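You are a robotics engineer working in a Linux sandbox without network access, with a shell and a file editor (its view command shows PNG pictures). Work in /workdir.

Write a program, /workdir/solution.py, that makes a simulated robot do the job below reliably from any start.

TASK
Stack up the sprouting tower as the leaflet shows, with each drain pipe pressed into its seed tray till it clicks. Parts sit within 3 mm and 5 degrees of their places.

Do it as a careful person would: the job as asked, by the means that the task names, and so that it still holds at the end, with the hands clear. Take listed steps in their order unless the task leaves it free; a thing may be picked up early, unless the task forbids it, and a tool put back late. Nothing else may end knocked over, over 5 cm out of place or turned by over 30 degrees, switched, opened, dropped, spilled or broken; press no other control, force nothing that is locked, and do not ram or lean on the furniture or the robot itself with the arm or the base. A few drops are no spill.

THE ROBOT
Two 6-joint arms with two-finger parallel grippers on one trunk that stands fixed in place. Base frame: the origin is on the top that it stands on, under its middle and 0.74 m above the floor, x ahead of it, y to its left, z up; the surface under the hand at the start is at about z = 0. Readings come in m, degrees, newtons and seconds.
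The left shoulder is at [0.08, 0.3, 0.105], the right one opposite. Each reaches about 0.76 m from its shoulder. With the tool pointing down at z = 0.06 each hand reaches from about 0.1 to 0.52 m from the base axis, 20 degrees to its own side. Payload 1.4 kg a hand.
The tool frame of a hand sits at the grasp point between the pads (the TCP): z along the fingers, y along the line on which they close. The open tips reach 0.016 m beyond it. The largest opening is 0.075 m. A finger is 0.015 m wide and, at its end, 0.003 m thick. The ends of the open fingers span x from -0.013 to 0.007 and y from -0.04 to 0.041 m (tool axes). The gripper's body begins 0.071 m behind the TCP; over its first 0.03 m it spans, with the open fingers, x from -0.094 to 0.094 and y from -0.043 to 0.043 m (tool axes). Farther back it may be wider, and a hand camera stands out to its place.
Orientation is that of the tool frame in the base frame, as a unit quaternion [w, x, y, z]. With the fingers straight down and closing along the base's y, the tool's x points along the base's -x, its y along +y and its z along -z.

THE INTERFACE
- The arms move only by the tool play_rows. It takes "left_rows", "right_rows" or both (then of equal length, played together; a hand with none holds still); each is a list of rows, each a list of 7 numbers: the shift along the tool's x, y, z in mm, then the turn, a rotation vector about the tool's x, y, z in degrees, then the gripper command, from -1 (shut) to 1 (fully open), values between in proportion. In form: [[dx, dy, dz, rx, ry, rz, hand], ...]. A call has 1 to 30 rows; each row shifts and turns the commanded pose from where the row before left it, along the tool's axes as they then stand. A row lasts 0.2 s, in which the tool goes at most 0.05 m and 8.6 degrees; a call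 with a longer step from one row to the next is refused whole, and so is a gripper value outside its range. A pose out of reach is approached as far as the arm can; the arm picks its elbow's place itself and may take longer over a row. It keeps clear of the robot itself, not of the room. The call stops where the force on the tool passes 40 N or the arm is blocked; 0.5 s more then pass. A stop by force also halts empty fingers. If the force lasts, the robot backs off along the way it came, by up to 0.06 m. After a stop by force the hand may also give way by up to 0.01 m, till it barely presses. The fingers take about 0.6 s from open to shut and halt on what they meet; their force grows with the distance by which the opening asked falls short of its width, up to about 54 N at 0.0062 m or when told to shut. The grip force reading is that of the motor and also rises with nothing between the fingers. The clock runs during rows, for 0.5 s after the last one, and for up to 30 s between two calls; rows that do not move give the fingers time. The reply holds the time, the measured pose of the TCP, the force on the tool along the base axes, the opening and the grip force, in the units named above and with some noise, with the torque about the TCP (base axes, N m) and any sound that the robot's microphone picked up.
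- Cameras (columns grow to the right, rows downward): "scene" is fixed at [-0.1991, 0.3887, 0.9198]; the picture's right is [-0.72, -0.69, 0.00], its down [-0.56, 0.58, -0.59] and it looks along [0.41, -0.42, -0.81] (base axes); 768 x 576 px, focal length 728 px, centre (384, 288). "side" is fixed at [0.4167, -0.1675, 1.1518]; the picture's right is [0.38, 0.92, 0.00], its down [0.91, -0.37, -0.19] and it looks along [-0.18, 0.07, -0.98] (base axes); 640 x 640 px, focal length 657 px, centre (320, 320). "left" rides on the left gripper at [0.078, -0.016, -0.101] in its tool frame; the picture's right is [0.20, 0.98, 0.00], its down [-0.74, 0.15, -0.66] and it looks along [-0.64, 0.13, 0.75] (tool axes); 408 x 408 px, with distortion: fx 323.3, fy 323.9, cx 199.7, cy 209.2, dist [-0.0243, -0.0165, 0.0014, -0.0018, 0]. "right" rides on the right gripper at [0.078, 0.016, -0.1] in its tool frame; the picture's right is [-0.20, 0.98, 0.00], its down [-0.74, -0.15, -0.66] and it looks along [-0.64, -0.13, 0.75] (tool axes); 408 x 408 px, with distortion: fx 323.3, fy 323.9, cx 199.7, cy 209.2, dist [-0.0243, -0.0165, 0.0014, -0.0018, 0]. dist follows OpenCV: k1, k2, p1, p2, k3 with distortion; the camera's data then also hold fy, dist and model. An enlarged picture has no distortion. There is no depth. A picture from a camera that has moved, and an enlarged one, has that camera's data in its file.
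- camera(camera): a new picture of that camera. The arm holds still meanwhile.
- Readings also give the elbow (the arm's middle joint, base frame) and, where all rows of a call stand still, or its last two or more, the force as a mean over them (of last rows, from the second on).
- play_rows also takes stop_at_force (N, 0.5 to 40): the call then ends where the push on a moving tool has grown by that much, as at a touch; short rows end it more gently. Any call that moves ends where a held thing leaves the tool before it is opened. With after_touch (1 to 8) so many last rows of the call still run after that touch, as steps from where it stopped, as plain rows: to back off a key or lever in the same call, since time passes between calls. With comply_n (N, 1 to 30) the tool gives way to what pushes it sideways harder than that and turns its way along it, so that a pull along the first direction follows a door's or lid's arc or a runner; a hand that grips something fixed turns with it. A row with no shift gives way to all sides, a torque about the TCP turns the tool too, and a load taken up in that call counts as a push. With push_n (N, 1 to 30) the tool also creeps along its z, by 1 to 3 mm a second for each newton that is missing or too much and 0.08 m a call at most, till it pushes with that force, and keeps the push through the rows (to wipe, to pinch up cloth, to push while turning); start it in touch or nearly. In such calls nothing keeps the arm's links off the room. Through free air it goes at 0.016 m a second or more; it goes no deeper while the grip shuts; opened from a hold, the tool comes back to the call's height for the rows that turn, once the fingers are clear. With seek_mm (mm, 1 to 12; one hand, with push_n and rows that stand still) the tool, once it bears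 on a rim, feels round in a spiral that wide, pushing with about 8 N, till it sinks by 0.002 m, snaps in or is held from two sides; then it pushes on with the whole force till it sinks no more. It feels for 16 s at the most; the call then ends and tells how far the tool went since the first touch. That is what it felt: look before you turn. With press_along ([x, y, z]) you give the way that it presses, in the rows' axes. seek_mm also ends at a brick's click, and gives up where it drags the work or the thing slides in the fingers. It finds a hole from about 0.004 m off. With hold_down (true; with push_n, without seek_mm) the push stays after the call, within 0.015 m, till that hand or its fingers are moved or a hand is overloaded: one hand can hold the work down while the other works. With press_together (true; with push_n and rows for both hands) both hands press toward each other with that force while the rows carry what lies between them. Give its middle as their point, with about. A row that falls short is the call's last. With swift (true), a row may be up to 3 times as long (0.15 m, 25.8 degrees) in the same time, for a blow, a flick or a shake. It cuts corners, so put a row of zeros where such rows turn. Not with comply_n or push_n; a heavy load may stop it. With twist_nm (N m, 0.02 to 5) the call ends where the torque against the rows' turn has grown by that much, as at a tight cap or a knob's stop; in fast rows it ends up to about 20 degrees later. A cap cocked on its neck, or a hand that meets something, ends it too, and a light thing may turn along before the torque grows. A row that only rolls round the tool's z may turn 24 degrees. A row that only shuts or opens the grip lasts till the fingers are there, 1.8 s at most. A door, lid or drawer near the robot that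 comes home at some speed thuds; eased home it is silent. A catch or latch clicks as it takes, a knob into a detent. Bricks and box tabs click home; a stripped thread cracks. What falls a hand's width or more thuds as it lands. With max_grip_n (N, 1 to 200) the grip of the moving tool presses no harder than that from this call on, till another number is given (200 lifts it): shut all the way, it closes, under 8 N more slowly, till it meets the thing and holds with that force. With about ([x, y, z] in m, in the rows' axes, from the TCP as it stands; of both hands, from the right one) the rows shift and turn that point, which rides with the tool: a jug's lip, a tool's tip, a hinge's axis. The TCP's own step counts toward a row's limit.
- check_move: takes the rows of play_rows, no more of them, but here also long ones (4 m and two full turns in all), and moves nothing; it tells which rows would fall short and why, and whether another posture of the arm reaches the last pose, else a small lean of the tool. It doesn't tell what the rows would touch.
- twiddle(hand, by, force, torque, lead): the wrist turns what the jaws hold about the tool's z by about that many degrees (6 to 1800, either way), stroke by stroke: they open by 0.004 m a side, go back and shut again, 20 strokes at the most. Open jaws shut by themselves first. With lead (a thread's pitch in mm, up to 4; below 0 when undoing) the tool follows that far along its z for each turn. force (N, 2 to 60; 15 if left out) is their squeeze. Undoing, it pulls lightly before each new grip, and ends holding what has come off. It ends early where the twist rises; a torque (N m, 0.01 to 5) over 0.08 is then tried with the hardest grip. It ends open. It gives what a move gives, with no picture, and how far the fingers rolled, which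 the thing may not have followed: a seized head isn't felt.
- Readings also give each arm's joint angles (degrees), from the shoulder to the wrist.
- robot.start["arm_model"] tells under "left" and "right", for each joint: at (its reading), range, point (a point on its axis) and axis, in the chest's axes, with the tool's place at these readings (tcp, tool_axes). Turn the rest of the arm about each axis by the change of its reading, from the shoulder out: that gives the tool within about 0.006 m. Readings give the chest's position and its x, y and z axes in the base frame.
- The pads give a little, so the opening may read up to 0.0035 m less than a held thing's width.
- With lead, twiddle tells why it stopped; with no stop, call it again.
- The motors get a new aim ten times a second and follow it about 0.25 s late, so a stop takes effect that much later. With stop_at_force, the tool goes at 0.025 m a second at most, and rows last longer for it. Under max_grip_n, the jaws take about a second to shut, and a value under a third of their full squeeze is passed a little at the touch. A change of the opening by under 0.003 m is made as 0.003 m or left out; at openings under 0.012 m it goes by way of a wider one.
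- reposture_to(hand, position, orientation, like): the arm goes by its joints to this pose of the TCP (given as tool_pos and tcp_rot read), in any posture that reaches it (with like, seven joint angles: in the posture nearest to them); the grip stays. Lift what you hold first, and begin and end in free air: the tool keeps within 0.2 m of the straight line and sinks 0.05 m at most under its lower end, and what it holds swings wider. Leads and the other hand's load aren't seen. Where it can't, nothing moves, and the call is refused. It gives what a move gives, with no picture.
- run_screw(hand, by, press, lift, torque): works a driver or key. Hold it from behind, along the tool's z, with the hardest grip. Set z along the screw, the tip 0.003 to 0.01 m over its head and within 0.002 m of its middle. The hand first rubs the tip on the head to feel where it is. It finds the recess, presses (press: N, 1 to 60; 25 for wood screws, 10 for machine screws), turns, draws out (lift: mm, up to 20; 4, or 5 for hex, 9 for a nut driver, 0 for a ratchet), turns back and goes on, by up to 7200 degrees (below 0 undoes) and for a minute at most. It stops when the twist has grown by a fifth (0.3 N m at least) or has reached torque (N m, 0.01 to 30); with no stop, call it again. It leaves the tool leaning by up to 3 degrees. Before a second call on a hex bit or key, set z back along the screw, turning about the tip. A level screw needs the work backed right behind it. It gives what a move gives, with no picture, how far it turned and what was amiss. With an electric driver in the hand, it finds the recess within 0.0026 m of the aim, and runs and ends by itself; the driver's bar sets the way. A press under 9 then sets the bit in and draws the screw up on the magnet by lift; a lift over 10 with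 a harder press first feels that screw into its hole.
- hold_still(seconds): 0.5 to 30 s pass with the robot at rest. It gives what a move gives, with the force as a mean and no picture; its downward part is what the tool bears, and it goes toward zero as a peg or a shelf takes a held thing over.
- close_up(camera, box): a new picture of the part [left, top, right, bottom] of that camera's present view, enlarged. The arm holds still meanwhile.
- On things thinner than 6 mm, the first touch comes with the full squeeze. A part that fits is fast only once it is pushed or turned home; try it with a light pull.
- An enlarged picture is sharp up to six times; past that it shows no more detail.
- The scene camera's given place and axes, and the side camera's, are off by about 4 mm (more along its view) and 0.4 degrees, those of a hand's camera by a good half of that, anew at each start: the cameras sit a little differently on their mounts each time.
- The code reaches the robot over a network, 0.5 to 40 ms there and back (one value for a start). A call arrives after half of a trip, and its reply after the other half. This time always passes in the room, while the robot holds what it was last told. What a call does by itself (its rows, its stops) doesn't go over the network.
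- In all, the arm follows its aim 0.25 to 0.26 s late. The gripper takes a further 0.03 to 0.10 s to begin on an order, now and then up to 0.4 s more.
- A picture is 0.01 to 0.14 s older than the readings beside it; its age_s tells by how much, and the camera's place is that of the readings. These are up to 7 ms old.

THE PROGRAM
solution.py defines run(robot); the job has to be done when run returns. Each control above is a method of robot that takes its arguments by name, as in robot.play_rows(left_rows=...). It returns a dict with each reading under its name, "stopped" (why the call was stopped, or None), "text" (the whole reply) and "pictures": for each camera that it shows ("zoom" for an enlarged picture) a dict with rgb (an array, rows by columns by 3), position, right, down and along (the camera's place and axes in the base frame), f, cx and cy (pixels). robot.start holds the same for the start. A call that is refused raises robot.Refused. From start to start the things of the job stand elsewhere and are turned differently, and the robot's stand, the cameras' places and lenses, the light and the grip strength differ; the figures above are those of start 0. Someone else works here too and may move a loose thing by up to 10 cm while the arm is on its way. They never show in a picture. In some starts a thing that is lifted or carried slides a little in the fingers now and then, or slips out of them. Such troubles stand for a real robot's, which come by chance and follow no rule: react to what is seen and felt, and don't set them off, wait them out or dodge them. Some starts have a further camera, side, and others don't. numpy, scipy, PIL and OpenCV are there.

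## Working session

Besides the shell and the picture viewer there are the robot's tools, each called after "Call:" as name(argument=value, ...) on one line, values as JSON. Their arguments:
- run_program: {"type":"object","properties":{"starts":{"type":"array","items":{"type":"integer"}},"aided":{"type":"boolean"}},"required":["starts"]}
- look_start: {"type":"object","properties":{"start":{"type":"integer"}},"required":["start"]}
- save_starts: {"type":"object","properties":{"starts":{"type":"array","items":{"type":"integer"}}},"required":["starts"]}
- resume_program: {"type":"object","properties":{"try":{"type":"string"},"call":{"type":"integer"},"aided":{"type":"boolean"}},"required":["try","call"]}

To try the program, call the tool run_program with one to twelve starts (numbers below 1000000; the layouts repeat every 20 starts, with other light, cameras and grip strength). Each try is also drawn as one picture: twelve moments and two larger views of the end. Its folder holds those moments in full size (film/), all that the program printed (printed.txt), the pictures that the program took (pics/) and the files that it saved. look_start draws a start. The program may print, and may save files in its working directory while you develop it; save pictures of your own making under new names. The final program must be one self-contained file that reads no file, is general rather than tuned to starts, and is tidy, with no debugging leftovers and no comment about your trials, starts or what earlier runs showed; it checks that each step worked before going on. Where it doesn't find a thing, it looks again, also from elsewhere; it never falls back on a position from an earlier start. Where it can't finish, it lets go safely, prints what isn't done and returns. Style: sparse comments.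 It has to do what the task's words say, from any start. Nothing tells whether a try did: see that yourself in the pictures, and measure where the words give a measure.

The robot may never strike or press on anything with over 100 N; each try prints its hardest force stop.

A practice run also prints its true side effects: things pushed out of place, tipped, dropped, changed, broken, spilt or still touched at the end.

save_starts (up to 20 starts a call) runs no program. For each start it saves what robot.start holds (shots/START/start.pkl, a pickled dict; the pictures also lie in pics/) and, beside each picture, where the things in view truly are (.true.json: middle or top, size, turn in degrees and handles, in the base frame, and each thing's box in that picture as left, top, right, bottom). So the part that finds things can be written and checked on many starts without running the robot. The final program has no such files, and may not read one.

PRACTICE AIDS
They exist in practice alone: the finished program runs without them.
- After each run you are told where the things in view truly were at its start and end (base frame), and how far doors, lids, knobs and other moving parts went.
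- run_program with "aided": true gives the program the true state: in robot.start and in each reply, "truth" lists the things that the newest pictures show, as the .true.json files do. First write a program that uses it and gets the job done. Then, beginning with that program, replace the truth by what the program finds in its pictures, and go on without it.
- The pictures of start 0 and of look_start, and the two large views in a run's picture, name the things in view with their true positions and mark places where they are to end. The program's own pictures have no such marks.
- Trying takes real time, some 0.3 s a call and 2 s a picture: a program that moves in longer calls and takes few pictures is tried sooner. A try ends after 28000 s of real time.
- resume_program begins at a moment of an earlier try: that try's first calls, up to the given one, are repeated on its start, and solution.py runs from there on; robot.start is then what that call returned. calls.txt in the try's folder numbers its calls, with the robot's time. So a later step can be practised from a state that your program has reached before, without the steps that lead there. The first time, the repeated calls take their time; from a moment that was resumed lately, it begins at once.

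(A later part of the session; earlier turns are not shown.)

```bash
cd /workdir && sed -n 278,550p src/h_job.py
```

```text
            passed_on = 3 + min(cost + h.cost for (a, h), cost in direct.items() if a is not arm)
            for hold in HOLDS[shape]:
                onward = passed_on if hold.use == "pass" else direct.get((arm, hold), DETOUR)
                costs[arm, hold] = hold.cost + min(onward, DETOUR)
        return costs

    def easiest(self, part, costs, limit=np.inf, extra=()):
        """The cost, arm and hold of the best way to take a part; no arm if there is none under the limit."""
        best = (limit, None, None)
        for (arm, hold), cost in sorted(costs.items(), key=lambda c: c[1]):
            cost += sum(1 + 1 * (a is arm) + 2 * (a is arm and h is hold) for p, a, h in self.tried if Room.overlap(p, part))
            if cost < best[0]:
                best = min(best, (cost + self.picking(arm, part, hold, extra)[0], arm, hold), key=lambda b: b[0])
        return best

    def astray(self):
        return [b for b in self.room.loose if offset_in(self.base(), b)[0] < BASIN.radius]

    def hemmed_in(self, part):
        """Would a small part be hard to get at once the tower has grown?"""
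        near = part.shape.small and offset_in(self.base(), part)[0] < 0.2 and sum(Room.overlap(t[0], part) for t in self.tried) < 3
        return near and self.easiest(part, self.ways(part.shape), DETOUR, [seated(TRAY, self.base())])[1] is None

    def in_the_way(self, shape):
        """A part that must be moved away before this step, and the arm and hold for that."""
        astray = self.astray()
        for part in self.room.loose:
            if part.shape is not shape and (part in astray if astray else shape is TRAY and self.hemmed_in(part)):
                _, arm, hold = self.easiest(part, {(arm, hold): hold.cost for arm in self.arms for hold in HOLDS[part.shape]})
                if arm is not None:
                    return part, arm, hold

    def choose(self, shape):
        """The part, arm and hold for this step. Parts that would be harder to get later go first."""
        costs, options = self.ways(shape), []
        parts = [b for b in self.astray() if b.shape is shape] or self.room.parts(shape)
        for part in parts:
            cost, arm, hold = self.easiest(part, costs)
            if shape is TRAY:
                cost -= 15 * np.linalg.norm(part.origin - arm_base("right"))
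            else:
                cost += 40 * min(offset_in(self.base(), part)[0], 0.2)
            options.append((cost, part, arm, hold))
        cost, *choice = min(options, key=lambda o: o[0], default=(np.inf,))
        if cost == np.inf:
            for part in parts:
                self.examine(part)
            raise Setback(f"no way to get at a {shape.name}")
        return choice

    # ---- taking

    def sight(self, arm, expected, others, hiders=()):
        """A first look at a part that should be near where it is expected."""
        shape = expected.shape
        if not shape.small:
            view = arm.look(hull(expected, 0.025), hiders)
            seen = refind(expected, view, others)
            return seen if seen.score > 0.45 and seen.support > 15 else None
        view = arm.look(hull(expected, 0.03), hiders)
        others = [b for b in others if not b.shape.small]
        spots = colour_spots(view, shape, open_mask(view, view.hiders + others, expected.middle[2]), [], expected.middle[2])
        spots.sort(key=lambda p: np.linalg.norm(p - expected.middle))
        for spot, reach in [(p, 0.014) for p in spots[:1]] + [(expected.middle, 1)] + [(p, 0.03) for p in spots[:2]]:
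            if np.linalg.norm(spot - expected.middle) < reach:
                close = arm.look(hull(body_at(shape, spot, UP, shape.middle[2]), 0.011), hiders)
                alike = fit(expected.moved(translation(spot - expected.middle)), [close], 0.005, 6, others)
                seen = max((track(b, [close], 0.001, 2, others) for b in (alike, identify(close, shape, spot, others, 0.006))),
                           key=lambda b: b.score)
                if seen.score > 0.58 and seen.seen > 80:
                    return seen

    def close_in(self, arm, seen, T, hold, way, others, hiders=()):
        """Go in to the tool pose T at a part, correcting by sight on the way, and shut the fingers."""
        small = seen.shape.small
        size = {PIPE: 0.0007, BELL: 0.001}.get(seen.shape, 0.0015)
        outside, tip = 0.02 if small else 0.024, np.array([0, 0, 0.012])
        for lift in (outside + 0.012, outside, 0, 0, 0):
            goal = shifted(T, way * lift)
            goal = within_reach(arm.side, goal, 1.0) if lift > outside else goal
            if goal is None:
                continue
            arm.exit = way * (0.07 - lift)
            tolerance = leeway(size, way * size * (2.5 if lift else 0.8), T[:3, 1] * (0.0007 if lift else 0.002))
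            if np.linalg.norm(goal[:3, 3] - arm.T[:3, 3]) > 0.004:
                arm.glide(goal, 0.008 if lift else 0.004, lift > 0)
            if lift <= outside:
                arm.settle(goal, tip, tolerance, 1.8)
            now = track(seen, [arm.look(hull(seen, 0.006), hiders)], 0.003 if lift else 0.0015, 3 if lift else 2, others)
            if not lift and now.seen < 40:
                now = seen
            if now.score < 0.4 or np.linalg.norm(now.middle - seen.middle) > (0.012 if lift else 0.005):
                raise Setback(f"the {seen.shape.name} is not where it was")
            T, seen = carrying(seen, now) @ T, now
            miss = np.linalg.norm(gauge(tolerance) @ arm.error(T, tip)[:3])
            if not lift and miss < 1.6:
                break
        else:
            if miss > 3:
                raise Setback(f"the fingers did not get round the {seen.shape.name}")
        before = arm.T
        arm.set_opening(0)
        least = 0.005 if hold.use == "shift" else max(hold.width - 0.0042, 0.001)
        if not least < arm.opening < hold.width + (0.003 if small else 0.004):
            arm.set_opening(hold.opening)
            raise Setback(f"the fingers missed the {seen.shape.name}")
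        arm.hold, arm.held, arm.goes = hold, squared(seen.moved(inv(before)), hold), 0

    def check_load(self, arm, view=None, others=()):
        """See how the held part lies in the fingers now; it can only have slid or swung between them."""
        body, R = arm.held.moved(arm.T), arm.T[:3, :3]
        view = view or arm.look(hull(body, 0.012))

        def within(start, shift, tilt):
            return track(start, [view], R * [shift, 0.0006, shift], R * [1.0, tilt, 1.0], others)

        seen = within(body, 0.001, 2)
        if seen.score < 0.6:
            wider = max((within(within(body, s, t), 0.001, 2) for s, t in ((0.003, 7), (0.006, 16))), key=lambda b: b.score)
            seen = wider if wider.score > seen.score + 0.05 else seen
        if seen.score < 0.4:
            raise Setback(f"the {body.shape.name} can't be seen in the fingers")
        arm.held = seen.moved(inv(arm.T))
        return seen

    def anchor(self, arm, seen):
        """Where a small part lies close to something, set the arm's offset by that thing, for the room between them counts."""
        things = [b for b in self.room.fixtures + self.room.loose + self.room.tower[:1] if isinstance(b, Body)]
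        things = [b.moved(translation(arm.offset)) for b in things]
        things = [b for b in things if not (b.shape is SOCKET and Room.overlap(b, seen))]
        near = min(things, key=lambda b: b.distance(seen.middle[None])[0])
        if seen.shape.small and near.distance(seen.middle[None])[0] < 0.028:
            others = [b for b in things if b is not near] + [seen] + [b.moved(translation(arm.offset)) for b in self.room.tower[1:]]
            view = arm.look(hull(near, 0.008))
            now = track(track(near, [view], leeway(0.0008, np.eye(3)[:, :2] * 0.003), 1.5, others), [view], 0.001, 1, others)
            if now.score > 0.5 and now.support > 10:
                arm.offset = arm.offset + (now.middle - near.middle) * [1, 1, 0]

    def fetch(self, part, arm, hold):
        shape, room = part.shape, self.room
        self.tried.append((part, arm, hold))
        self.park(self.other(arm))
        arm.set_opening(max(hold.opening, 0.04))
        self.hover(arm, self.picking(arm, part, hold)[1], way_out(part), 0.045, 0.09)
        room.register(arm, room.view(arm, []), part.middle)
        room.loose.remove(part)
        others = [b.moved(translation(arm.offset)) for b in room.loose + room.tower]
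        seen = self.sight(arm, part.moved(translation(arm.offset)), others)
        if seen is None:
            raise Setback(f"the {shape.name} has gone from its place")
        arm.offset[2] = np.clip(seen.middle[2] - part.middle[2], -0.012, 0.012)
        found = seen.moved(translation(-arm.offset))
        twin = next((b for b in room.parts(shape) if Room.overlap(b, found, 0.005)), None)
        if twin and np.linalg.norm(twin.middle - found.middle) < np.linalg.norm(part.middle - found.middle):
            room.loose[room.loose.index(twin)], part = part, twin
        if np.linalg.norm(found.middle - part.middle) < 0.015 and angle(found.axis, part.axis) < 20:
            arm.offset = seen.middle - part.middle
        self.anchor(arm, seen)
        found = seen.moved(translation(-arm.offset))
        room.loose.append(found)
        T = self.picking(arm, found, hold, least=1.5)[1]
        if T is None:
            raise Setback(f"the {shape.name} lies otherwise than thought")
        if np.linalg.norm(rotvec(T[:3, :3] @ arm.T[:3, :3].T)) > 25:
            self.hover(arm, T, way_out(found), 0.045, 0.09)
            seen = self.sight(arm, seen, others) or seen
            T = carrying(found.moved(translation(arm.offset)), seen) @ T
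        arm.set_opening(hold.opening)
        others = [b.moved(translation(arm.offset)) for b in room.loose + room.tower if b is not found]
        self.close_in(arm, seen, T, hold, way_out(seen), others)
        room.loose.remove(found)
        self.withdraw(arm, way_out(seen) * 0.07)
        self.check_load(arm)
        return arm

    def meeting(self, giver, taker):
        """Poses in mid air at which the taker can get the part from the giver."""
        shape, rng, options = giver.held.shape, self.rng, []
        holds = [(h.cost + self.placing(taker, h.body, h.opening)[0], h) for h in HOLDS[shape] if h.use == "place"]
        holds = [h for h in sorted(holds, key=lambda h: h[0])[:6] if h[0] < np.inf]
        around = [Obstacles(self.surroundings(arm)[0] + [CLUTTER]) for arm in (giver, taker)]
        toward, nothing = bearing(arm_base(taker.side) - arm_base(giver.side)), Obstacles([])
        for n in range(400):
            if len(options) > 12 or options and n > 120:
                break
            point = rng.uniform([0.2, -0.06, 0.11], [0.4, 0.14, 0.22])
            rise = math.radians(rng.uniform(0, 80))
            axis = heading(toward + rng.uniform(-70, 70)) * math.cos(rise) + UP * math.sin(rise)
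            body = body_at(shape, point, axis)
            giving, G = best_pose(giver.side, giver.held, body, UP, (0.005,), OPEN / 2, around[0], nothing, 20)
            if G is None:
                continue
            q = inverse(giver.side, G)[0]
            if around[0].clearance(arm_points(giver.side, q, OPEN / 2), 0.02) < 0.02:
                continue
            partner = Obstacles(arm_solids(giver.side, q, giver.opening))
            for cost, hold in holds:
                taking, T = best_pose(taker.side, hold.body, body, axis, (0.05, 0.02), hold.opening, partner, nothing, 15)
                if T is not None and around[1].clearance(arm_points(taker.side, inverse(taker.side, T)[0], hold.opening), 0.02) >= 0.02:
                    upward = (T @ taker.mount)[2, 2]
                    options.append((cost + giving + taking + 2 * max(upward + 0.3, 0), q, hold, inv(G) @ T))
        return min(options, key=lambda o: o[0])[1:] if options else None

    def hand_over(self, giver):
        """Pass the part on if there is a way; gives the arm that has it then."""
        taker, planned = self.other(giver), giver.held
        meeting = self.meeting(giver, taker)
        if meeting is None:
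            return giver
        q, hold, relative = meeting
        self.park(taker)
        self.travel(giver, q)
        giver.relax()
        body = self.check_load(giver)
        T = carrying(planned.moved(giver.T), body) @ giver.T @ relative
        taker.set_opening(0.045)
        self.hover(taker, T, body.axis, 0.055, 0.08)
        for seen in scan(taker.look(hull(body, 0.03)), body, 0.04)[:2]:
            hiders = hand_solids(carrying(body, seen) @ giver.T, giver.opening, 0.001)
            view = taker.look(hull(seen, 0.008), hiders)
            seen = track(track(seen, [view], 0.003, 4), [view], 0.001, 2)
            if seen.score > 0.55:
                break
        else:
            raise Setback(f"the {body.shape.name} can't be seen in the other hand")
        taker.set_opening(hold.opening)
        self.close_in(taker, seen, carrying(body, seen) @ T, hold, seen.axis, [], hiders)
        giver.hold = giver.held = None
        giver.set_opening(body.shape.radius * 2 + 0.018)
        self.withdraw(taker, seen.axis * 0.06)
        self.check_load(taker)
        return taker

    # ---- putting

    def posts(self, spotter, busy):
        """Postures, the best first, from which the free arm's camera has a clear view of the top of the tower."""
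        base, options = self.base().moved(translation(spotter.offset)), []
        target = base.at(base.shape.high + 0.01)
        rims = np.array([target + heading(a) * 0.06 + UP * z for a in range(0, 360, 20) for z in (0.05 - target[2], -0.012, 0.045)])
        obstacles = Obstacles(self.obstacles(spotter).solids + busy)
        lens, sight = spotter.mount[:3, 3] - WRIST_IN_TOOL, spotter.mount[:3, :3] @ unit([0, 1.2 * target[2] - 0.31, 1.0])
        for azimuth, radius, z, roll in self.rng.uniform([-140, 0.12, 0.08, -80], [140, 0.7, 0.3, 80], (6000, 4)):
            eye = wrist = arm_base(spotter.side) + heading(azimuth) * radius ** 2 + UP * (target[2] + z)
            if not 0.2 < np.linalg.norm(target - wrist) < 0.44:
                continue
            for _ in range(3):
                rise = 90 - angle(eye - target, UP)
                R = rot(target - eye, roll) @ tool_axes(bearing(target - eye), 65 - rise)
                R = turn_onto(R @ sight, target - eye) @ R
                eye = wrist + R @ lens
            S, distance = pose(R, wrist - R @ WRIST_IN_TOOL), np.linalg.norm(target - eye)
            q, margin = inverse(spotter.side, S)
            if margin > 4 and abs(q[4]) < 75 and 12 < rise < 52 and distance > 0.19:
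                balls = arm_points(spotter.side, q, OPEN)
                room = min(own_clearance(spotter.side, q, balls) + 0.01, obstacles.clearance(balls, 0.04))
                if room > 0.024:
                    view = View(spotter.camera.lens, S @ spotter.mount)
                    hidden = np.min([s.first_hit(view.eye, rims) for s in busy + hand_solids(S, OPEN)], 0) < 1
                    hidden |= ~view.inside(view.project(rims), 8)
                    options.append((4 * hidden.mean() + 3 * distance + ((rise - 30) / 22) ** 2 + (q[4] / 150) ** 2 - 20 * room, q))
                    if len(options) > 50:
                        break
        return [q for _, q in sorted(options, key=lambda o: o[0])]

    def post(self, spotter, arm, T):
        spotter.set_opening(OPEN)
        for q in self.posts(spotter, self.solids(arm)[:-1] + arm_solids(arm.side, inverse(arm.side, T)[0], arm.opening))[:4]:
            if self.try_travel(spotter, q):
                return spotter.relax()
        raise Setback("no place from which to watch the tower")

    def watch(self, spotter, arm, seen, base):
```

```bash
cd /workdir && cat src/d_arm.py src/g_room.py
```

```text
# ---------------------------------------------------------------- one arm

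OPEN = 0.075
STICTION = np.array([0.3, 0.7, 1.0, 0.9, 0.7, 0.8])
SAG = np.array([0.0, 0.6, 2.0, 0.6, 0.0, 0.0])  # how much more it may take to raise a joint
JITTER = np.array([0.12, 0.18, 0.18, 0.12, 0.1, 0.1])
LAG = np.array([0.0, 0.0, 0.0, 0.44, 0.44, 0.44])
JOINT_SETS = [[j for j in range(6) if k >> j & 1] for k in range(1, 64)]


class Setback(Exception):
    """A step went wrong in a way that a fresh look and another try may put right."""


def friction(side, q):
    """How far below and above each joint its aim must usually lie for it to slip; that grows with the weight it bears."""
    T, joints = forward(side, q)
    wrist, tool = (np.array([joints[3], T[:3, 3]]) - arm_base(side)) @ heading(q[0])
    band = np.array([-STICTION, STICTION])
    band[:, 1] += np.array([-3.6, 1.7]) * max(wrist - 0.13, 0)
    band[0, 3] -= 3 * max(tool - wrist - 0.04, 0)
    return band


def between(A, B, s):
    turn = from_rotvec(rotvec(A[:3, :3].T @ B[:3, :3]) * s)
    return pose(A[:3, :3] @ turn, A[:3, 3] + (B[:3, 3] - A[:3, 3]) * s)


def shifted(T, d):
    return pose(T[:3, :3], T[:3, 3] + d)


def swung(side, T, point, shift):
    """The pose T, shifted, and tipped about a point of the tool by as much as leaves the elbow as it was."""
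    q, goal = inverse(side, T)[0], shifted(T, shift)
    pivot, most = apply(goal, point), 300 * np.linalg.norm(shift)

    def tipped(deg):
        R = rot(heading(q[0] + 90), deg)
        return pose(R, pivot - R @ pivot) @ goal

    a, b = (inverse(side, tipped(deg))[0][2] - q[2] for deg in (0, 1))
    return tipped(np.clip(a / (a - b or 1), -most, most))


def steps_between(A, B, shift, turn):
    return max(np.linalg.norm(B[:3, 3] - A[:3, 3]) / shift, np.linalg.norm(rotvec(A[:3, :3].T @ B[:3, :3])) / turn)


def line(A, B, shift=0.012, turn=3.0):
    n = max(1, math.ceil(steps_between(A, B, shift, turn)))
    return [between(A, B, (i + 1) / n) for i in range(n)]


def camera_pose(picture):
    axes = np.array([picture["right"], picture["down"], picture["along"]], float).T
    return pose(Rotation.from_matrix(axes).as_matrix(), picture["position"])


class Link:
    """The line to the robot. An arm at rest creeps a little, so every reply is read for both arms."""

    def __init__(self, robot):
        self.robot, self.start, self.arms = robot, robot.start, []

    def call(self, control, **arguments):
        try:
            reply = getattr(self.robot, control)(**arguments)
        except self.robot.Refused as refusal:
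            raise Setback(f"{control} was refused: {refusal}")
        if control != "close_up":
            for arm in self.arms:
                arm.read(reply)
        return reply


class Camera:
    """offset is how far things appear in it from where the room's map has them."""

    def __init__(self, link, name):
        picture = link.start["pictures"][name]
        self.link, self.name, self.offset = link, name, np.zeros(3)
        self.lens = {k: picture[k] for k in ("f", "cx", "cy", "rgb")}
        self.T = camera_pose(picture)

    def picture(self, points):
        """A picture of the part of the view that shows these points, or of all of it."""
        view = View(self.lens, self.T)
        low, high = np.zeros(2), view.size
        if points is not None:
            uv = view.project(points)
            half = np.clip(((uv.max(0) - uv.min(0)) / view.size).max() / 2, 1 / 12, 1 / 2) * view.size
            middle = np.clip((uv.max(0) + uv.min(0)) / 2, half, view.size - half)
            low, high = middle - half, middle + half
        return self.link.call("close_up", camera=self.name, box=[int(round(v)) for v in (*low, *high)])["pictures"]["zoom"]

    def look(self, points=None, hiders=()):
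        return View(self.picture(points), self.T, hiders)


class Arm:
    """Moves one arm in spite of its joints' friction: each joint is aimed past its goal by what it takes to slip.

    held is the part in the fingers, in the tool's frame, and goes counts the tries made with it;
    exit is the shift that takes the hand out of a tight place.
    """

    def __init__(self, link, side):
        self.link, self.side = link, side
        self.camera, self.clicked = Camera(link, side), False
        self.read(link.start)
        link.arms.append(self)
        self.aim, self.grip = self.T, 1.0
        self.mount = inv(self.T) @ self.camera.T
        self.bias = np.zeros((2, 6))
        self.offset, self.tower_offset, self.blind = np.zeros(3), None, 0.005
        self.hold = self.held = self.exit = None
        self.goes = 0

    def read(self, reply):
        w, x, y, z = reply[self.side + "_tcp_rot"]
        self.T = pose(Rotation.from_quat([x, y, z, w]).as_matrix(), reply[self.side + "_tool_pos"])
        a, s = reply[self.side + "_joint angles"], 1 if self.side == "right" else -1
        self.q = np.array([s * a[0], a[1], a[3], a[4], s * (90 - a[5]), -s * a[6]], float)
        self.opening = reply[self.side + "_grip_width"]
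        self.clicked |= any(sound in str(reply.get("heard")) for sound in ("snap", "click"))

    def sync(self):
        """Make the aim known again, by setting it to where the tool is."""
        x, y, z, w = map(float, Rotation.from_matrix(self.T[:3, :3]).as_quat())
        self.aim = self.T
        with contextlib.suppress(Setback):
            self.link.call("reposture_to", hand=self.side, position=self.T[:3, 3].tolist(), orientation=[w, x, y, z])

    def play(self, aims, grips=None, **options):
        rows, poses, last = [], [], self.aim
        for i, aim in enumerate(aims):
            for T in line(last, aim, 0.048, 8.3):
                step, last = inv(last) @ T, T
                rows.append([*map(float, step[:3, 3] * 1e3), *map(float, rotvec(step[:3, :3])),
                             self.grip if grips is None else float(grips[i])])
                poses.append(T)
        self.grip = rows[-1][6]
        size = math.ceil(len(rows) / math.ceil(len(rows) / 30))
        for i in range(0, len(rows), size):
            reply = self.link.call("play_rows", **{self.side + "_rows": rows[i:i + size]}, **options)
            self.aim = poses[i:i + size][-1]
            if reply["stopped"] or "out of reach" in reply["text"]:
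                self.sync()
                raise Setback(f"the {self.side} arm stopped: {reply['stopped'] or 'out of reach'}")

    def lead(self):
        return inverse(self.side, self.aim)[0] - self.q

    def slip(self, q=None):
        return friction(self.side, self.q if q is None else q) + self.bias

    def follow(self, path, rest=1):
        """Go through a list of joint angles, one for each row; each joint is on the point of slipping before it moves."""
        path, lead, aims = np.array([self.q, *path]), np.clip(self.lead(), *self.slip()), []
        for k, q in enumerate(path):
            ahead = path[k:] - path[max(k - 1, 0)]
            coming = ahead[(np.abs(ahead) > 0.08).argmax(0), range(6)]
            down, up = self.slip(q)
            lead = np.where(coming > 0.08, up, np.where(coming < -0.08, down, lead))
            lag = LAG * (path[min(k + 1, len(path) - 1)] - q)
            aims.append(forward(self.side, np.clip(q + lead + lag, Q_LOW, Q_HIGH))[0])
        self.play(aims + aims[-1:] * rest)

    def sweep(self, corners):
        path = []
        for a, b in zip(corners, corners[1:]):
            n = int(np.abs((b - a) * [1, 1, 0.9, 0.8, 0.7, 0.6]).max() / 3.5) + 2
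            path += [a + (b - a) * (1 - math.cos(math.pi * (k + 1) / n)) / 2 for k in range(n)]
        self.follow(path, 2)

    def glide(self, goal, shift=0.012, free=True):
        before, path = self.q, [inverse(self.side, T)[0] for T in line(self.T, goal, shift, shift * 250)]
        self.follow(path, 2)
        if free and np.abs(path[-1] - self.q).max() < 0.6:
            self.learn(before, 0.4)

    def learn(self, before, least):
        lead, usual, moved = self.lead(), friction(self.side, self.q), self.q - before
        for j in np.flatnonzero((np.abs(moved) > least) & (moved * (lead - self.slip().mean(0)) > 0)):
            way = int(moved[j] > 0)
            self.bias[way, j] = np.clip((self.bias[way, j] + lead[j] - usual[way, j]) / 2, -0.6 - SAG[j] / 2, 0.6)

    def nudge(self, e, J):
        """A small step against the error e, by the joints that will do it most surely; J is their effect on it."""
        before, lead, slip, options = self.q, self.lead(), self.slip(), []
        for js in JOINT_SETS:
            change = np.zeros(6)
            change[js] = np.linalg.solve(J[:, js].T @ J[:, js] + 0.05 * np.eye(len(js)), J[:, js].T @ e)
            way = np.sign(change)
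            slack = np.maximum(way * (np.where(way > 0, slip[1], slip[0]) - lead) - 1.3 * JITTER, 0) * np.abs(way)
            noise = (J ** 2).sum(0) * (JITTER * np.where(slack > 0.1, 1, 0.6)) ** 2
            options.append((((e - J @ change) ** 2).sum() + 0.5 * noise[js].sum() + 0.05 * change @ change, js, way * slack + 0.75 * change))
        low, high = friction(self.side, before)
        lead = np.clip(lead + min(options, key=lambda o: o[0])[2], np.minimum(low, slip[0]) - 1.2 - SAG, np.maximum(high, slip[1]) + 1.2)
        self.play([forward(self.side, np.clip(before + lead, Q_LOW, Q_HIGH))[0]])
        self.learn(before, 0.15)

    def error(self, goal, point):
        return np.r_[apply(goal, point) - apply(self.T, point), rotvec(goal[:3, :3] @ self.T[:3, :3].T)]

    def settle(self, goal, point, tolerance, turn, tries=9):
        """Bring a point of the tool to its place at the goal."""
        W = np.eye(6) / turn
        W[:3, :3] = gauge(tolerance)
        for _ in range(tries):
            e = W @ self.error(goal, point)
            if max(np.linalg.norm(e[:3]), np.linalg.norm(e[3:])) < 1:
                return
            self.nudge(e, W @ jacobian(self.side, self.q, apply(self.T, point)))

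    def creep(self, place, way, point, tolerance, turn):
        """Take a point of the tool to a place, along a line that runs that way; False if something holds it up.

        The elbow stays still, for it would set off with a jerk.
        """
        start, shift = self.T, place - apply(self.T, point)
        for left in np.linspace(shift @ way, 0, max(math.ceil(shift @ way / 0.0023), 1) + 1)[1:]:
            goal = swung(self.side, start, point, shift - way * left)
            self.settle(goal, point, tolerance, turn, 4 if left else 6)
            if self.error(goal, point)[:3] @ way > 0.0025:
                return False
        return True

    def relax(self):
        """Take the strain off the joints, so that they stay where they are."""
        self.play(line(self.aim, forward(self.side, np.clip(self.q + self.slip().mean(0), Q_LOW, Q_HIGH))[0], 0.02, 6.0))

    def set_opening(self, opening, **options):
        self.grip = float(np.clip(2 * opening / OPEN - 1, -1, 1))
        self.play([self.aim], **options)

    def look(self, points=None, hiders=()):
        self.camera.T = self.T @ self.mount
        picture = self.camera.picture(points)
        return View(picture, self.T @ self.mount, [*hand_solids(self.T, self.opening, self.blind), *hiders])


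def hull(body, margin):
    """Points round a body, for framing it in a picture."""
    a = np.linspace(0, 2 * np.pi, 12, endpoint=False)
    r, s = body.shape.radius + margin, body.shape
    return apply(body.T, [(r * math.cos(t), r * math.sin(t), z) for t in a for z in (s.low - margin, s.high + margin)])


# ---------------------------------------------------------------- the map of the room

COUNT = {BASIN: 1, TRAY: 3, PIPE: 3, MESH: 3, BELL: 3, LID: 1}
TABLE = box((-1, 2), (-2, 2), (-0.2, 0))
CLUTTER = box((0.1, 0.7), (-0.8, 0.8), (0, 0.06))
MAST = [bar([0, 0, 0], [0, 0, 0.06], 0.048), bar([-0.01, 0, 0.1], [-0.15, 0, 0.8], 0.033)]
BOARD = box((-BOARD_HALF, BOARD_HALF), (-BOARD_HALF, BOARD_HALF), (0, BOARD_TOP))
SOCKET = Shape("socket", "dark", [(5.3, 0), (9, 0), (9, 9), (5.3, 9)])
SOCKET_PLACES = [(-0.045, y, BOARD_TOP) for y in (-0.028, -0.072, -0.116)]
STAND = Convex(np.vstack([LEAFLET_FACE, LEAFLET_FACE[[0, 3]] + [0.2, 0, 0]]))
BEHIND_STAND = box((0.22, 0.5), (-1.2, 1.2), (0, 1))
TABLE_END = -0.63  # the table reaches at least this far to the right, and a wall may stand where it ends
BESIDE_BOARD = box((-0.5, 0.5), (0.33, 0.9), (0, 0.1))


def carrying(a, b):
    """The least motion that takes the body a to where b is."""
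    R = turn_onto(a.axis, b.axis)
    return pose(R, b.origin - R @ a.origin)


class Room:
    """Where things are, as the first camera that saw them has it."""

    def __init__(self):
        self.loose, self.tower = [], []
        self.plates, self.table_end = {}, TABLE_END
        self.supports, self.fixtures, self.screens = [TABLE], [], []

    def find_furniture(self, view, offset):
        free = open_mask(view, view.hiders)
        for name, face, colour, low, high in (("leaflet", LEAFLET_FACE, "white", (0.35, -0.35), (0.68, 0.1)),
                                              ("tray board", BOARD_FACE, "dark", (0.2, -0.08), (0.5, 0.3)),
                                              ("mesh board", BOARD_FACE, "dark", (0.2, -0.58), (0.5, -0.2))):
            if self.plates.get(name, (None, 0))[1] < 0.3:
                T, quality = find_plate(view, face, colour, free, np.array(low), np.array(high))
                if quality > self.plates.get(name, (None, 0.2 if colour == "white" else 0.1))[1]:
                    self.plates[name] = (shifted(T, -offset * [1, 1, 0]), quality)
        places = {name: T for name, (T, _) in self.plates.items()}
        self.supports = [TABLE] + [BOARD.moved(T) for name, T in places.items() if name != "leaflet"]
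        self.table_end = min(self.table_end, table_end(view, free))
        self.fixtures, self.screens = MAST + [box((-1, 1), (-2, self.table_end), (0, 1))], list(MAST)
        if "leaflet" in places:
            self.screens.append(STAND.moved(places["leaflet"], 0.006))
            self.fixtures += [STAND.moved(places["leaflet"], 0.003), BEHIND_STAND.moved(places["leaflet"])]
        if "tray board" in places:
            self.fixtures += [body_at(SOCKET, apply(places["tray board"], p)) for p in SOCKET_PLACES]
            self.fixtures.append(BESIDE_BOARD.moved(places["tray board"]))

    def parts(self, shape):
        return [b for b in self.loose if b.shape is shape]

    def missing(self):
        return [shape for shape, n in COUNT.items() if sum(b.shape is shape for b in self.loose + self.tower) < n]

    def base(self):
        return [b for b in self.tower if b.shape in (BASIN, TRAY)][-1]

    def tiers(self, base):
        """The trays and the basin from the top down, given where the topmost of them is seen."""
        return [b.moved(carrying(self.base(), base)) for b in self.tower[::-1] if b.shape in (BASIN, TRAY)]

    def contents(self, base):
        """What lies in the topmost tray, given where that is seen."""
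        return [b.moved(carrying(self.base(), base)) for b in self.tower[self.tower.index(self.base()) + 1:]]

    def outline(self, base):
        """The tower's trays as one solid, and its basin, given where the topmost of them is seen."""
        *trays, basin = self.tiers(base)
        return [Body(STACKS[len(trays) - 1], base.T), basin] if trays else [basin]

    def grounded(self, body, eye):
        """The body, slid along the line of sight till it rests on the table or a board."""
        ray = (body.middle - eye) / (eye[2] - body.middle[2])
        rings, supports = apply(body.T, body.shape.rings()), Obstacles([TABLE] if body.shape is BASIN else self.supports)
        for drop in np.arange(-0.02, 0.02, 0.0005):
            if supports.clearance(np.c_[rings + ray * drop, np.zeros(len(rings))], 0.001) < 0.0003:
                return body.moved(translation(ray * drop))
        return body

    def recognise(self, eye, view, group, spot, others):
        """Take a closer look at a patch of colour; gives the part that it is, if any."""
        close = eye.look(hull(body_at(group[0], spot, UP, group[0].middle[2]), 0.014), view.hiders)
        options = []
        for shape in group:
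            point = close.on_level(close.project(spot), 0.005 + eye.offset[2] + shape.middle[2])
            body = identify(close, shape, point, others, 0.006)
            if body.score > 0.5 and body.seen > 60:
                colour = {TRAY: 0.25, LID: -0.25}.get(shape, 0) * greenness(close, body)
                options.append((body.score + colour, body))
        if options:
            rank, body = max(options, key=lambda o: o[0])
            if rank > 0.55 and share_seen(close, body) > 0.4:
                return body

    def view(self, eye, hiders):
        return eye.look(None, hiders + [s.moved(translation(eye.offset)) for s in self.screens])

    def in_view(self, eye, view, parts, share):
        """Those of the parts that this view shows: each with its body there and what stands round it."""
        placed = {b: b.moved(translation(eye.offset)) for b in self.loose + self.tower}
        for part in parts:
            others = [body for b, body in placed.items() if b is not part and not b.shape.small]
            if share_seen(view, placed[part], others) > share:
                yield part, placed[part], others

    def register(self, eye, view, near=None):
        """Learn a camera's offset from the parts that it sees; with `near`, from those round that point."""
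        offsets = []
        parts = [b for b in self.loose + self.tower[:len(self.tower) == 1] if near is not None or not b.shape.small]
        parts.sort(key=lambda b: 0 if near is None else np.linalg.norm(b.middle - near))
        for part, body, others in self.in_view(eye, view, parts, 0.55):
            if part.shape.small:
                middle = nearest_patch(view, body, 0.25)
            else:
                seen = fit(body, [view], np.diag([0.012, 0.012, 0.004]), 4, others)
                middle = seen.middle if seen.score > 0.5 else None
            if middle is not None:
                offsets.append((middle - part.middle) * [1, 1, 0])
            if len(offsets) == 5:
                break
        if offsets:
            offsets = np.array(offsets)
            votes = np.exp(-0.5 * (cdist(offsets, offsets) / 0.008) ** 2)
            best = np.argmax(votes.sum(1) - 20 * np.linalg.norm(offsets - eye.offset, axis=1))
            eye.offset = np.clip(votes[best] @ offsets / votes[best].sum(), -0.035, 0.035)

    def forget_moved(self, eye, view):
        for part, body, others in list(self.in_view(eye, view, self.loose + self.tower[:len(self.tower) == 1], 0.65)):
            if part.shape.small:
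                inside = silhouette(view, body) > 0
                there = colour_mask(view, part.shape.colour)[inside].mean() > 0.35
            else:
                seen = fit(body, [view], 0.004, 3, others)
                there = seen.score > 0.4 and np.linalg.norm(seen.middle - body.middle) < 0.012
            if not there:
                (self.loose if part in self.loose else self.tower).remove(part)

    def search(self, eye, view, wanted, slack=0.0):
        """Add the wanted kinds of part that this view shows and the map lacks. The view may be off by `slack`."""
        shift = translation(eye.offset)
        for group in ((TRAY, LID), (MESH, BASIN), (BELL,), (PIPE,)):
            if not set(group) & set(wanted) & set(self.missing()):
                continue
            known = [b.moved(shift) for b in self.loose + self.tower]
            free = open_mask(view, view.hiders, -0.004 if group[0].colour == "white" else 0.02)
            for spot in colour_spots(view, group[0], free, known):
                guess = body_at(group[0], spot, UP, group[0].middle[2])
                if set(group) & set(self.missing()) and not any(b.shape in group and self.overlap(guess, b, slack) for b in known):
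                    body = self.recognise(eye, view, group, spot, [b for b in known if not b.shape.small])
                    if body is not None and body.shape in self.missing() and not any(self.overlap(body, b, slack) for b in known):
                        known.append(body)
                        self.enter(self.grounded(body.moved(inv(shift)), view.eye - eye.offset))

    def enter(self, body):
        if body.shape is BASIN:
            self.tower = [body_at(BASIN, body.origin * [1, 1, 0])]
        else:
            self.loose.append(body)

    @staticmethod
    def overlap(a, b, slack=0.0):
        near = 0.011 + slack * (a.shape is b.shape) if a.shape.small or b.shape.small else 0.06
        return np.linalg.norm(a.middle - b.middle) < near
```

```bash
cd /workdir && ls -la /tmp/m.png; cat src/c_fit.py | sed -n 150,276p; cat src/f_plan.py
```

```text
-rw-r--r-- 1 agent agent 1785638 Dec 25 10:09 /tmp/m.png
def nudged(body, x):
    R = Rotation.from_rotvec(body.T[:3, :2] @ x[3:]).as_matrix() @ body.T[:3, :3]
    return Body(body.shape, pose(R, body.middle + x[:3] - R @ body.shape.middle))


def fit(guess, views, shift, tilt, others=(), plain=False, count=260):
    """Lay a body on the pictures, starting from a guess that is off by about shift (m) and tilt (degrees).

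    Either may be a matrix whose columns are the errors to expect. A plain fit goes by edges of any colour.
    The others may hide the body; a function gives them if they move with it.
    The result carries score (the share of its edges that were found), seen (their number) and doubt (m).
    """
    rng, prior = np.random.default_rng(0), np.zeros((5, 5))
    shift, tilt = np.dot(np.eye(3), shift), np.radians(np.dot(guess.T[:3, :2].T, tilt))
    prior[:3, :3], prior[3:, 3:] = shift @ shift.T, tilt @ tilt.T
    information, root = np.linalg.inv(prior), np.linalg.cholesky(prior)
    scale = max(v.f / max(v.depth(guess.middle), 0.05) for v in views)
    error = np.linalg.norm(shift, 2) + 0.6 * guess.shape.extent * np.linalg.norm(tilt, 2)
    reach = int(np.clip(2.2 * error * scale, 5, 60))
    body, offset = Body(guess.shape, guess.T), np.zeros(5)
    body.score, body.seen, body.support, body.doubt = 0.0, 0, 0.0, 1.0
    for reach in (reach, max(5, reach // 3), 4, 3):
        edges = Edges(body, views, others, reach, count, plain)
        if edges.n < 12:
            body.score = 0.0
            break
        starts = edges.search(root, offset, reach, rng) if reach > 4 else [np.zeros(5)]
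        results = [edges.polish(x, information, offset) for x in starts]
        score, x, H = max(results, key=lambda r: r[0] - 0.004 * (r[1] + offset) @ information @ (r[1] + offset))
        body, offset = nudged(body, x), offset + x
        body.score, body.seen, body.support = score, edges.n, (score - 0.3) * edges.weight.sum()
        body.covariance = np.linalg.inv(H)
        body.doubt = math.sqrt(np.linalg.eigvalsh(body.covariance[:3, :3])[-1])
    return body


class StackEdges(Edges):
    """The edges of several bodies; each has a matrix that gives its share of a common motion."""

    def __init__(self, bodies, shares, views, others, reach):
        rows = [(self.gather(b, v, [o for o in bodies + others if o is not b], reach, 220, True), share)
                for b, share in zip(bodies, shares) for v in views]
        self.join([(*r[:2], r[2] @ share, *r[3:]) for r, share in rows if r is not None])


def fit_stack(bodies, views, others):
    """Fit bodies that stand on one another, the topmost first: they keep their heights, and each has a little play.

    Gives the bodies and the support for them.
    """
    R, shares = bodies[0].T[:3, :2], []
    for k, body in enumerate(bodies):
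        share = np.eye(5, 3 + 2 * len(bodies))
        share[:3, 3:5] = np.cross(R.T, body.middle - bodies[0].middle).T
        share[:3, 5:5 + 2 * k] = np.tile(R, k)
        shares.append(share)
    root = np.diag([0.002] * 3 + [math.radians(1)] * 2 + [0.0008] * (2 * len(bodies) - 2))
    information, offset, rng = np.linalg.inv(root @ root), np.zeros(len(root)), np.random.default_rng(0)
    for reach in (9, 4, 3):
        edges = StackEdges(bodies, shares, views, others(bodies[0]), reach)
        if edges.n < 12:
            return bodies, 0.0
        starts = edges.search(root, offset, reach, rng) if reach > 4 else [0 * offset]
        score, x, _ = max((edges.polish(x, information, offset) for x in starts), key=lambda r: r[0])
        bodies, offset = [nudged(b, share @ x) for b, share in zip(bodies, shares)], offset + x
    return bodies, (score - 0.3) * edges.weight.sum()


def track(body, views, shift, tilt, others=()):
    """A fit from a good guess. Glossy rims take on the colours round them, so colour doesn't count here."""
    return fit(body, views, shift, tilt, others, True)


def likeliest(fits):
    return max(fits, key=lambda b: b.support)


def slide(view, bodies, others=()):
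    """The turn of the camera, of up to 8 degrees, that lays the bodies' outlines on the borders of their colours."""
    scale, score = view.f / view.depth(bodies[0].middle), 0.0
    turns = np.dstack(np.meshgrid(*[np.linspace(-0.14, 0.14, 41)] * 2)).reshape(-1, 2)
    for body in bodies:
        edges = Edges(body, [view], [b for b in [*bodies, *others] if b is not body], 3, 260)
        if edges.n and edges.outer.any():
            mask = cv2.GaussianBlur(colour_match(view.rgb, body.shape.colour), (0, 0), 0.003 * scale)
            uv, step = edges.uv[edges.outer] + view.f * turns[:, None], 0.004 * scale * edges.normal[edges.outer]
            score += (view.sample(uv - step, mask) - view.sample(uv + step, mask)).sum(1)
    u, v = turns[np.argmax(score * np.exp(-0.5 * (turns ** 2).sum(1) / 0.16 ** 2))]
    at = view.project(bodies[0].middle)
    R = turn_onto(view.ray(at), view.ray(at + view.f * np.array([u, v])))
    return pose(R, view.eye - R @ view.eye)


def refind(body, view, others=(), bulk=None):
    """A fit from a rough guess, first by the colour of the bulk that the body is part of.

    An inner rim may pass for the outer one, so other distances are tried too.
    """
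    rough = [fit(Body(bulk or body.shape, body.T), [view], leeway(0.005, view.T[:3, :2] * s), 4, others) for s in (0.004, 0.012)]
    seen = Body(body.shape, likeliest(fit(b, [view], 0.003, 2, others) for b in rough).T)
    shifts = np.outer([0, -0.013, 0.013, -0.026, 0.026, -0.05], seen.middle - view.eye)
    return likeliest(track(seen.moved(translation(d)), [view], 0.0015, 2, others) for d in shifts)


def scan(view, body, span, count=6):
    """Fits of a body that may be off by `span` across the line of sight, from where the edges run most like its own."""
    image = cv2.GaussianBlur(view.rgb, (0, 0), 1.2)
    gx, gy = (cv2.Sobel(image, cv2.CV_32F, *d, scale=0.5) for d in ((1, 0), (0, 1)))
    field = np.dstack([(gx * gx - gy * gy).sum(2), (2 * gx * gy).sum(2)])
    field /= ((gx * gx + gy * gy).sum(2) + (0.1 * (image.mean(2) + 40)) ** 2)[..., None]
    ray, found = body.middle - view.eye, []
    field = cv2.GaussianBlur(field, (0, 0), 0.0005 * view.f / view.depth(body.middle))
    shifts = np.dstack(np.meshgrid(*[np.linspace(-span / 3, span / 3, 29)] * 2)).reshape(-1, 2)
    for x, y, farther in itertools.product((-1, 0, 1), (-1, 0, 1), (-0.1, 0, 0.1)):
        guess = body.moved(translation(view.T[:3, :2] @ [x, y] * span * 2 / 3 + ray * farther))
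        edges = Edges(guess, [view], (), 3, 160, True)
        if edges.n > 20:
            nx, ny = edges.normal.T
            seen = view.sample(edges.uv + shifts[:, None] * view.f / view.depth(guess.middle), field)
            score = (seen * np.c_[nx * nx - ny * ny, 2 * nx * ny]).sum(2) @ edges.weight / math.sqrt(edges.weight.sum())
            found += [(score[k], guess.moved(translation(view.T[:3, :2] @ shifts[k]))) for k in np.argsort(-score)[:40]]
    chosen = []
    for _, guess in sorted(found, key=lambda f: -f[0]):
        if len(chosen) < count and all(angle(guess.middle - view.eye, c.middle - view.eye) > 1.2 for c in chosen):
            chosen.append(guess)
    fits = [track(track(guess, [view], leeway(0.001, unit(ray) * 0.006), 5), [view], 0.001, 2) for guess in chosen]
    return sorted(fits, key=lambda b: -b.support)


# ---------------------------------------------------------------- planning

JOINT_WEIGHT = np.array([1.0, 1.0, 0.8, 0.5, 0.4, 0.3])
TRAVEL_ROOM = 0.02


@functools.lru_cache(maxsize=None)
def hand_points(side, opening_mm):
    """Balls that cover a hand, in its tool frame. They swell with the distance from the tips, as the doubt does."""
    balls = []
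    for z in (16, 13, 9, 4, -2, -10, -18, -26, -34, -46, -60):
        x0, x1, y0, y1 = (np.interp(-z, -FINGER[:, 0], FINGER[:, k]) for k in range(1, 5))
        xs = np.linspace(x0, x1, min(7, 2 + int((x1 - x0) / 6)))
        balls += [(x, s * (opening_mm / 2 + y), z, 0) for x in xs for y in (y0, y1) for s in (1, -1)]
    balls += [(x, y, z, 0) for x in np.linspace(-95, 8, 6) for y in np.linspace(-52, 52, 5) for z in (-66, -95)]
    balls += [(-44, 0, z, 40) for z in (-110, -140, -170, -200)]
    y = -16 if side == "left" else 16
    balls += [(x, y * x / 87, -112, 9) for x in (10, 25, 40, 55, 70)] + [(87, y, -108, 19)]
    balls = np.array(balls, float) * 1e-3
    balls[:, 3] += 0.05 * np.maximum(np.linalg.norm(balls[:, :3] - [0, 0, 0.016], axis=1) - 0.02, 0)
    return balls


def arm_points(side, q, opening, held=None):
    T, joints = forward(side, q)
    balls = hand_points(side, round(opening * 1e3))
    if held is not None:
        rings = apply(held.T, held.shape.rings(24 if held.extent > 0.03 else 8))
        balls = np.vstack([balls, np.c_[rings, np.zeros(len(rings))]])
    links = np.vstack([np.linspace(joints[2], joints[3], 6), np.linspace(joints[3], joints[4], 3), joints[5]])
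    return np.vstack([np.c_[apply(T, balls[:, :3]), balls[:, 3]], np.c_[links, np.full(10, 0.055)]])


class Obstacles:
    def __init__(self, solids):
        self.solids = list(solids)
        self.middles = np.array([s.middle for s in self.solids]).reshape(-1, 3)
        self.extents = np.array([s.extent for s in self.solids])

    def clearance(self, balls, enough):
        near = cdist(self.middles, balls[:, :3]) - self.extents[:, None] - balls[:, 3] < enough
        for k in np.flatnonzero(near.any(1)):
            enough = min(enough, (self.solids[k].distance(balls[near[k], :3]) - balls[near[k], 3]).min())
        return enough

    def hide(self, eye, point):
        """How much of what lies round a point the large things hide from an eye."""
        points = point + np.array([(0, 0, 0), (1, 0, 0), (0, 1, 0), (-1, 0, 0), (0, -1, 0)]) * 0.008
        hidden = np.zeros(len(points), bool)
        for solid in self.solids:
            if solid.extent > 0.03 and solid.distance(point[None])[0] > 0.005:
                hidden |= solid.first_hit(eye, points) < 1
        return hidden.mean()


def own_clearance(side, q, balls):
    """How far a hand keeps from its own arm's foot and upper arm."""
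    _, joints = forward(side, q)
    links = np.vstack([np.linspace(arm_base(side), joints[0], 3), np.linspace(joints[0], joints[1], 7)])
    return (cdist(links, balls[:-10, :3]) - balls[:-10, 3]).min() - 0.05


def find_path(side, start, goal, opening, held, obstacles):
    """Corners of a path between two postures that keeps clear, or None."""
    def room(q):
        balls = arm_points(side, q, opening, held)
        return min(obstacles.clearance(balls, TRAVEL_ROOM), own_clearance(side, q, balls))

    ends = [(forward(side, q)[0][:3, 3], room(q) - 0.002) for q in (start, goal)]
    if ends[1][1] < 0:
        return None

    def clear(q):
        p = forward(side, q)[0][:3, 3]
        return room(q) >= min([TRAVEL_ROOM] + [r + 0.25 * max(np.linalg.norm(p - e) - 0.01, 0) for e, r in ends])

    def passable(a, b):
        n = int(np.abs((b - a) * JOINT_WEIGHT).max() / 1.5) + 1
        return all(clear(a + (b - a) * k / n) for k in sorted(range(1, n), key=lambda k: -(k & -k)))

    rng, nodes, known = np.random.default_rng(1), [start, goal], {}
    for spread in (0, 0.4, 0.8, 1.3):
        for _ in range(120 if spread else 0):
            q = start + (goal - start) * np.clip(rng.uniform(-0.3, 1.3), 0, 1)
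            q = np.clip(q + spread * rng.normal([0, -8, -8, 0, 0, 0], [10, 14, 16, 14, 8, 12]), Q_LOW + 4, Q_HIGH - 4)
            if np.abs(inverse(side, forward(side, q)[0])[0] - q).max() < 0.1 and q[2] > 38 and clear(q):
                nodes.append(q)
        cost = cdist(nodes * JOINT_WEIGHT, nodes * JOINT_WEIGHT) + 8.0
        for _ in range(60):
            for (a, b), ok in known.items():
                cost[a, b] = cost[b, a] = cost[a, b] if ok else np.inf
            before = dijkstra(cost, indices=1, return_predecessors=True)[1]
            if before[0] < 0:
                break
            route = [0]
            while route[-1] != 1:
                route.append(before[route[-1]])
            for a, b in zip(route, route[1:]):
                if (a, b) not in known:
                    known[a, b] = passable(nodes[a], nodes[b])
                if not known[a, b]:
                    break
            else:
                return [nodes[k] for k in route]


def within_reach(side, T, margin=4.0):
    """This pose, or the one leaning outward from it by as little as lets the arm get there."""
    across = heading(bearing(T[:3, 3] - arm_base(side)) - 90)
    for lean in range(0, 46, 3):
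        leaning = pose(rot(across, lean) @ T[:3, :3], T[:3, 3])
        if inverse(side, leaning)[1] > margin:
            return leaning


def finger_chord(direction, depth):
    """The two ends of the line across a finger's face, that far behind its foremost point in a direction (mm)."""
    edge = np.vstack([FINGER[:, [1, 3, 0]], FINGER[::-1, [2, 3, 0]]]) * [1, 0, 1]
    level = edge @ direction - (FINGER[0, 0] * direction[2] + max(FINGER[0, 1:3] * direction[0])) + depth
    ends = [a + (b - a) * s / (s - t) for a, b, s, t in zip(edge, np.roll(edge, -1, 0), level, np.roll(level, -1)) if (s > 0) != (t > 0)]
    return np.array(ends[:2])


class Hold:
    """A way to take a part: `body` is where it lies in the tool's frame.

    Held so, a part can be put on its seat ("place"), be handed to the other arm ("pass"), or only be moved ("shift").
    """

    def __init__(self, body, width, play, use, cost):
        self.body, self.use, self.cost = body, use, cost
        self.width, self.opening = width * 1e-3, (width + play) * 1e-3


def slanted(slant):
    """The axes of a part that lies in the fingers' plane, so many degrees from pointing at the wrist."""
    return rot([0, 1, 0], 180 + slant)


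def end_hold(shape, slant, tips, level, width, play, cost=0.0, aside=0.0):
    """From one end, with the tips at the height `tips` and the axis through the middle of the pads `level` behind them."""
    R, way = slanted(slant), 1 if abs(slant) < 90 else -1
    origin = finger_chord(-way * R[:, 2], level).mean(0) + [0, aside, 0] - R[:, 2] * (tips + way * level)
    return Hold(Body(shape, pose(R, origin * 1e-3)), width, play, "place" if way > 0 else "pass", cost)


def side_hold(shape, slant, edge, depth, width, play, cost=0.0):
    """From the side, with the tips `depth` past the axis and the fingers reaching up to the height `edge`."""
    R = slanted(slant)
    ends = finger_chord(R[:, 0] * np.sign(R[2, 0]), depth)
    origin = ends[(ends @ R[:, 2]).argmax()] - R[:, 2] * edge
    return Hold(Body(shape, pose(R, origin * 1e-3)), width, play, "pass", cost)


def skew_hold(shape, slant, skew, height, depth, cost):
    """From the side at any height, and askew to the fingers, which turn the part straight as they shut."""
    R = slanted(slant)
    inward = R[:, 0] * np.sign(R[2, 0])
    R = rot(inward, skew) @ R
    T = pose(R, (finger_chord(inward, depth).mean(0) - R[:, 2] * height) * 1e-3)
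    skin = [heading(a) * r + UP * z for r, z in np.linspace(shape.a, shape.b, 10).reshape(-1, 2) for a in range(0, 360, 30)]
    x, y, z = apply(T, skin).T * 1e3
    y = y[(z < FINGER[0, 0] + 1) & (x < FINGER[0, 2] + 1) & (x > np.interp(-z, -FINGER[:, 0], FINGER[:, 1]) - 1)]
    return Hold(Body(shape, translation([0, -(y.min() + y.max()) / 2e3, 0]) @ T), np.ptp(y), 7, "shift", cost)


def shift_holds(shape, heights, depth):
    slants = [s * a for a in (45, 60, 75, 90, 105, 120, 135) for s in (1, -1)]
    across = [skew_hold(shape, a, skew, height, depth, k + abs(skew) / 10)
              for k, height in enumerate(heights) for a in slants for skew in (0, 15, -15, 30, -30)]
    lengthwise = [skew_hold(shape, -90, s * 90 + skew, shape.high * 500, depth - 0.5, 1 + abs(skew) / 5) for s in (1, -1) for skew in (0, 14, -14)]
    return across + lengthwise


HOLDS = {
    TRAY: [end_hold(TRAY, a, 29, 16, 3, 19, abs(a - 15) / 25, s * 56.5) for a in (-15, 0, 10, 20, 30, 38, 46) for s in (1, -1)],
    MESH: [end_hold(MESH, a, 7, 7, 34, 14, abs(a - 10) / 15) for a in (-10, 0, 10, 18, 26, 34)],
    LID: [end_hold(LID, a, 16.5, 8, 24, 16, abs(a - 10) / 15) for a in (-10, 0, 10, 18, 26, 34, 42)],
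    BELL: [end_hold(BELL, a, 13, 5, 26, 9, abs(a - 12) / 20) for a in (0, 10, 18, 26, 34, 42)]
    + [end_hold(BELL, 180 + a, 10.5, 5, 26, 9) for a in (0, 15, 30)]
    + [side_hold(BELL, a, 11, 8, 26, 9) for a in (-105, -90, -75, 90, 105, 120)] + shift_holds(BELL, (12,), 6),
    PIPE: [end_hold(PIPE, a, tips, 6, 12, 10, abs(a - 11) / 6 + (tips - 11.5) / 2) for a in (5, 11, 17, 24) for tips in (11.5, 13.5, 15)]
    + [end_hold(PIPE, 180 + a, 6, 3, 9.6, 9) for a in (0, 12, 24)]
    + [side_hold(PIPE, a, 10.5, 4.5, 16, 7, abs(a + 92) / 25 if a < 0 else 2) for a in (-115, -102, -92, -82, -70, 110, 122, 133)]
    + shift_holds(PIPE, (11, 20, 5), 3.8),
}


def way_out(body):
    """The direction in which a resting part is lifted."""
    return body.axis * np.sign(body.axis[2]) if abs(body.axis[2]) > 0.9 else UP


def best_pose(side, held, body, way, lifts, opening, things, supports, step=10, least=3.0, eye=None):
    """The best tool pose for having `held` (in the tool's frame) where `body` is, coming in along `way`.

    The tool must get there, and to the first of the `lifts` before it, with no change of lean and with `least` degrees
    left to each joint. An eye on the tool must see the body on the way. Gives (cost, pose).
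    """
    y = np.cross(UP, body.axis) if abs(body.axis[2]) < 0.9 else np.cross(body.axis, [1.0, 0, 0])
    level = pose(np.c_[unit(np.cross(y, body.axis)), unit(y), body.axis], body.origin)
    cheapest, back = (np.inf, None), inv(held.T)
    for spin in range(0, 360, step):
        T = level @ pose(rot(UP, spin), 0) @ back
        q, margin = inverse(side, T)
        if margin > least:
            margin = min(margin, inverse(side, shifted(T, way * lifts[0]))[1])
        cost = 12 / max(margin, 1) + max(6 - margin, 0) + (q[4] / 45) ** 2 + (q[5] / 120) ** 2
        if margin < least or abs(q[4]) > 75 or cost >= cheapest[0]:
            continue
        balls = arm_points(side, q, opening)
        if supports.clearance(balls, 0.002) < 0.0012 or own_clearance(side, q, balls) < 0.005:
            continue
        room = 0.008
        for lift in (0, *lifts):
            room = things.clearance(balls + [*way * lift, 0], room)
        if room > 0.0005 and (eye is None or things.hide(apply(T, eye) + way * 0.02, body.middle) < 0.3):
            cost += 3 * (1 - room / 0.008) ** 2 + (0 if eye is None else 8 * things.hide(apply(T, eye), body.middle))
            cheapest = min(cheapest, (cost, T), key=lambda b: b[0])
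    return cheapest
```

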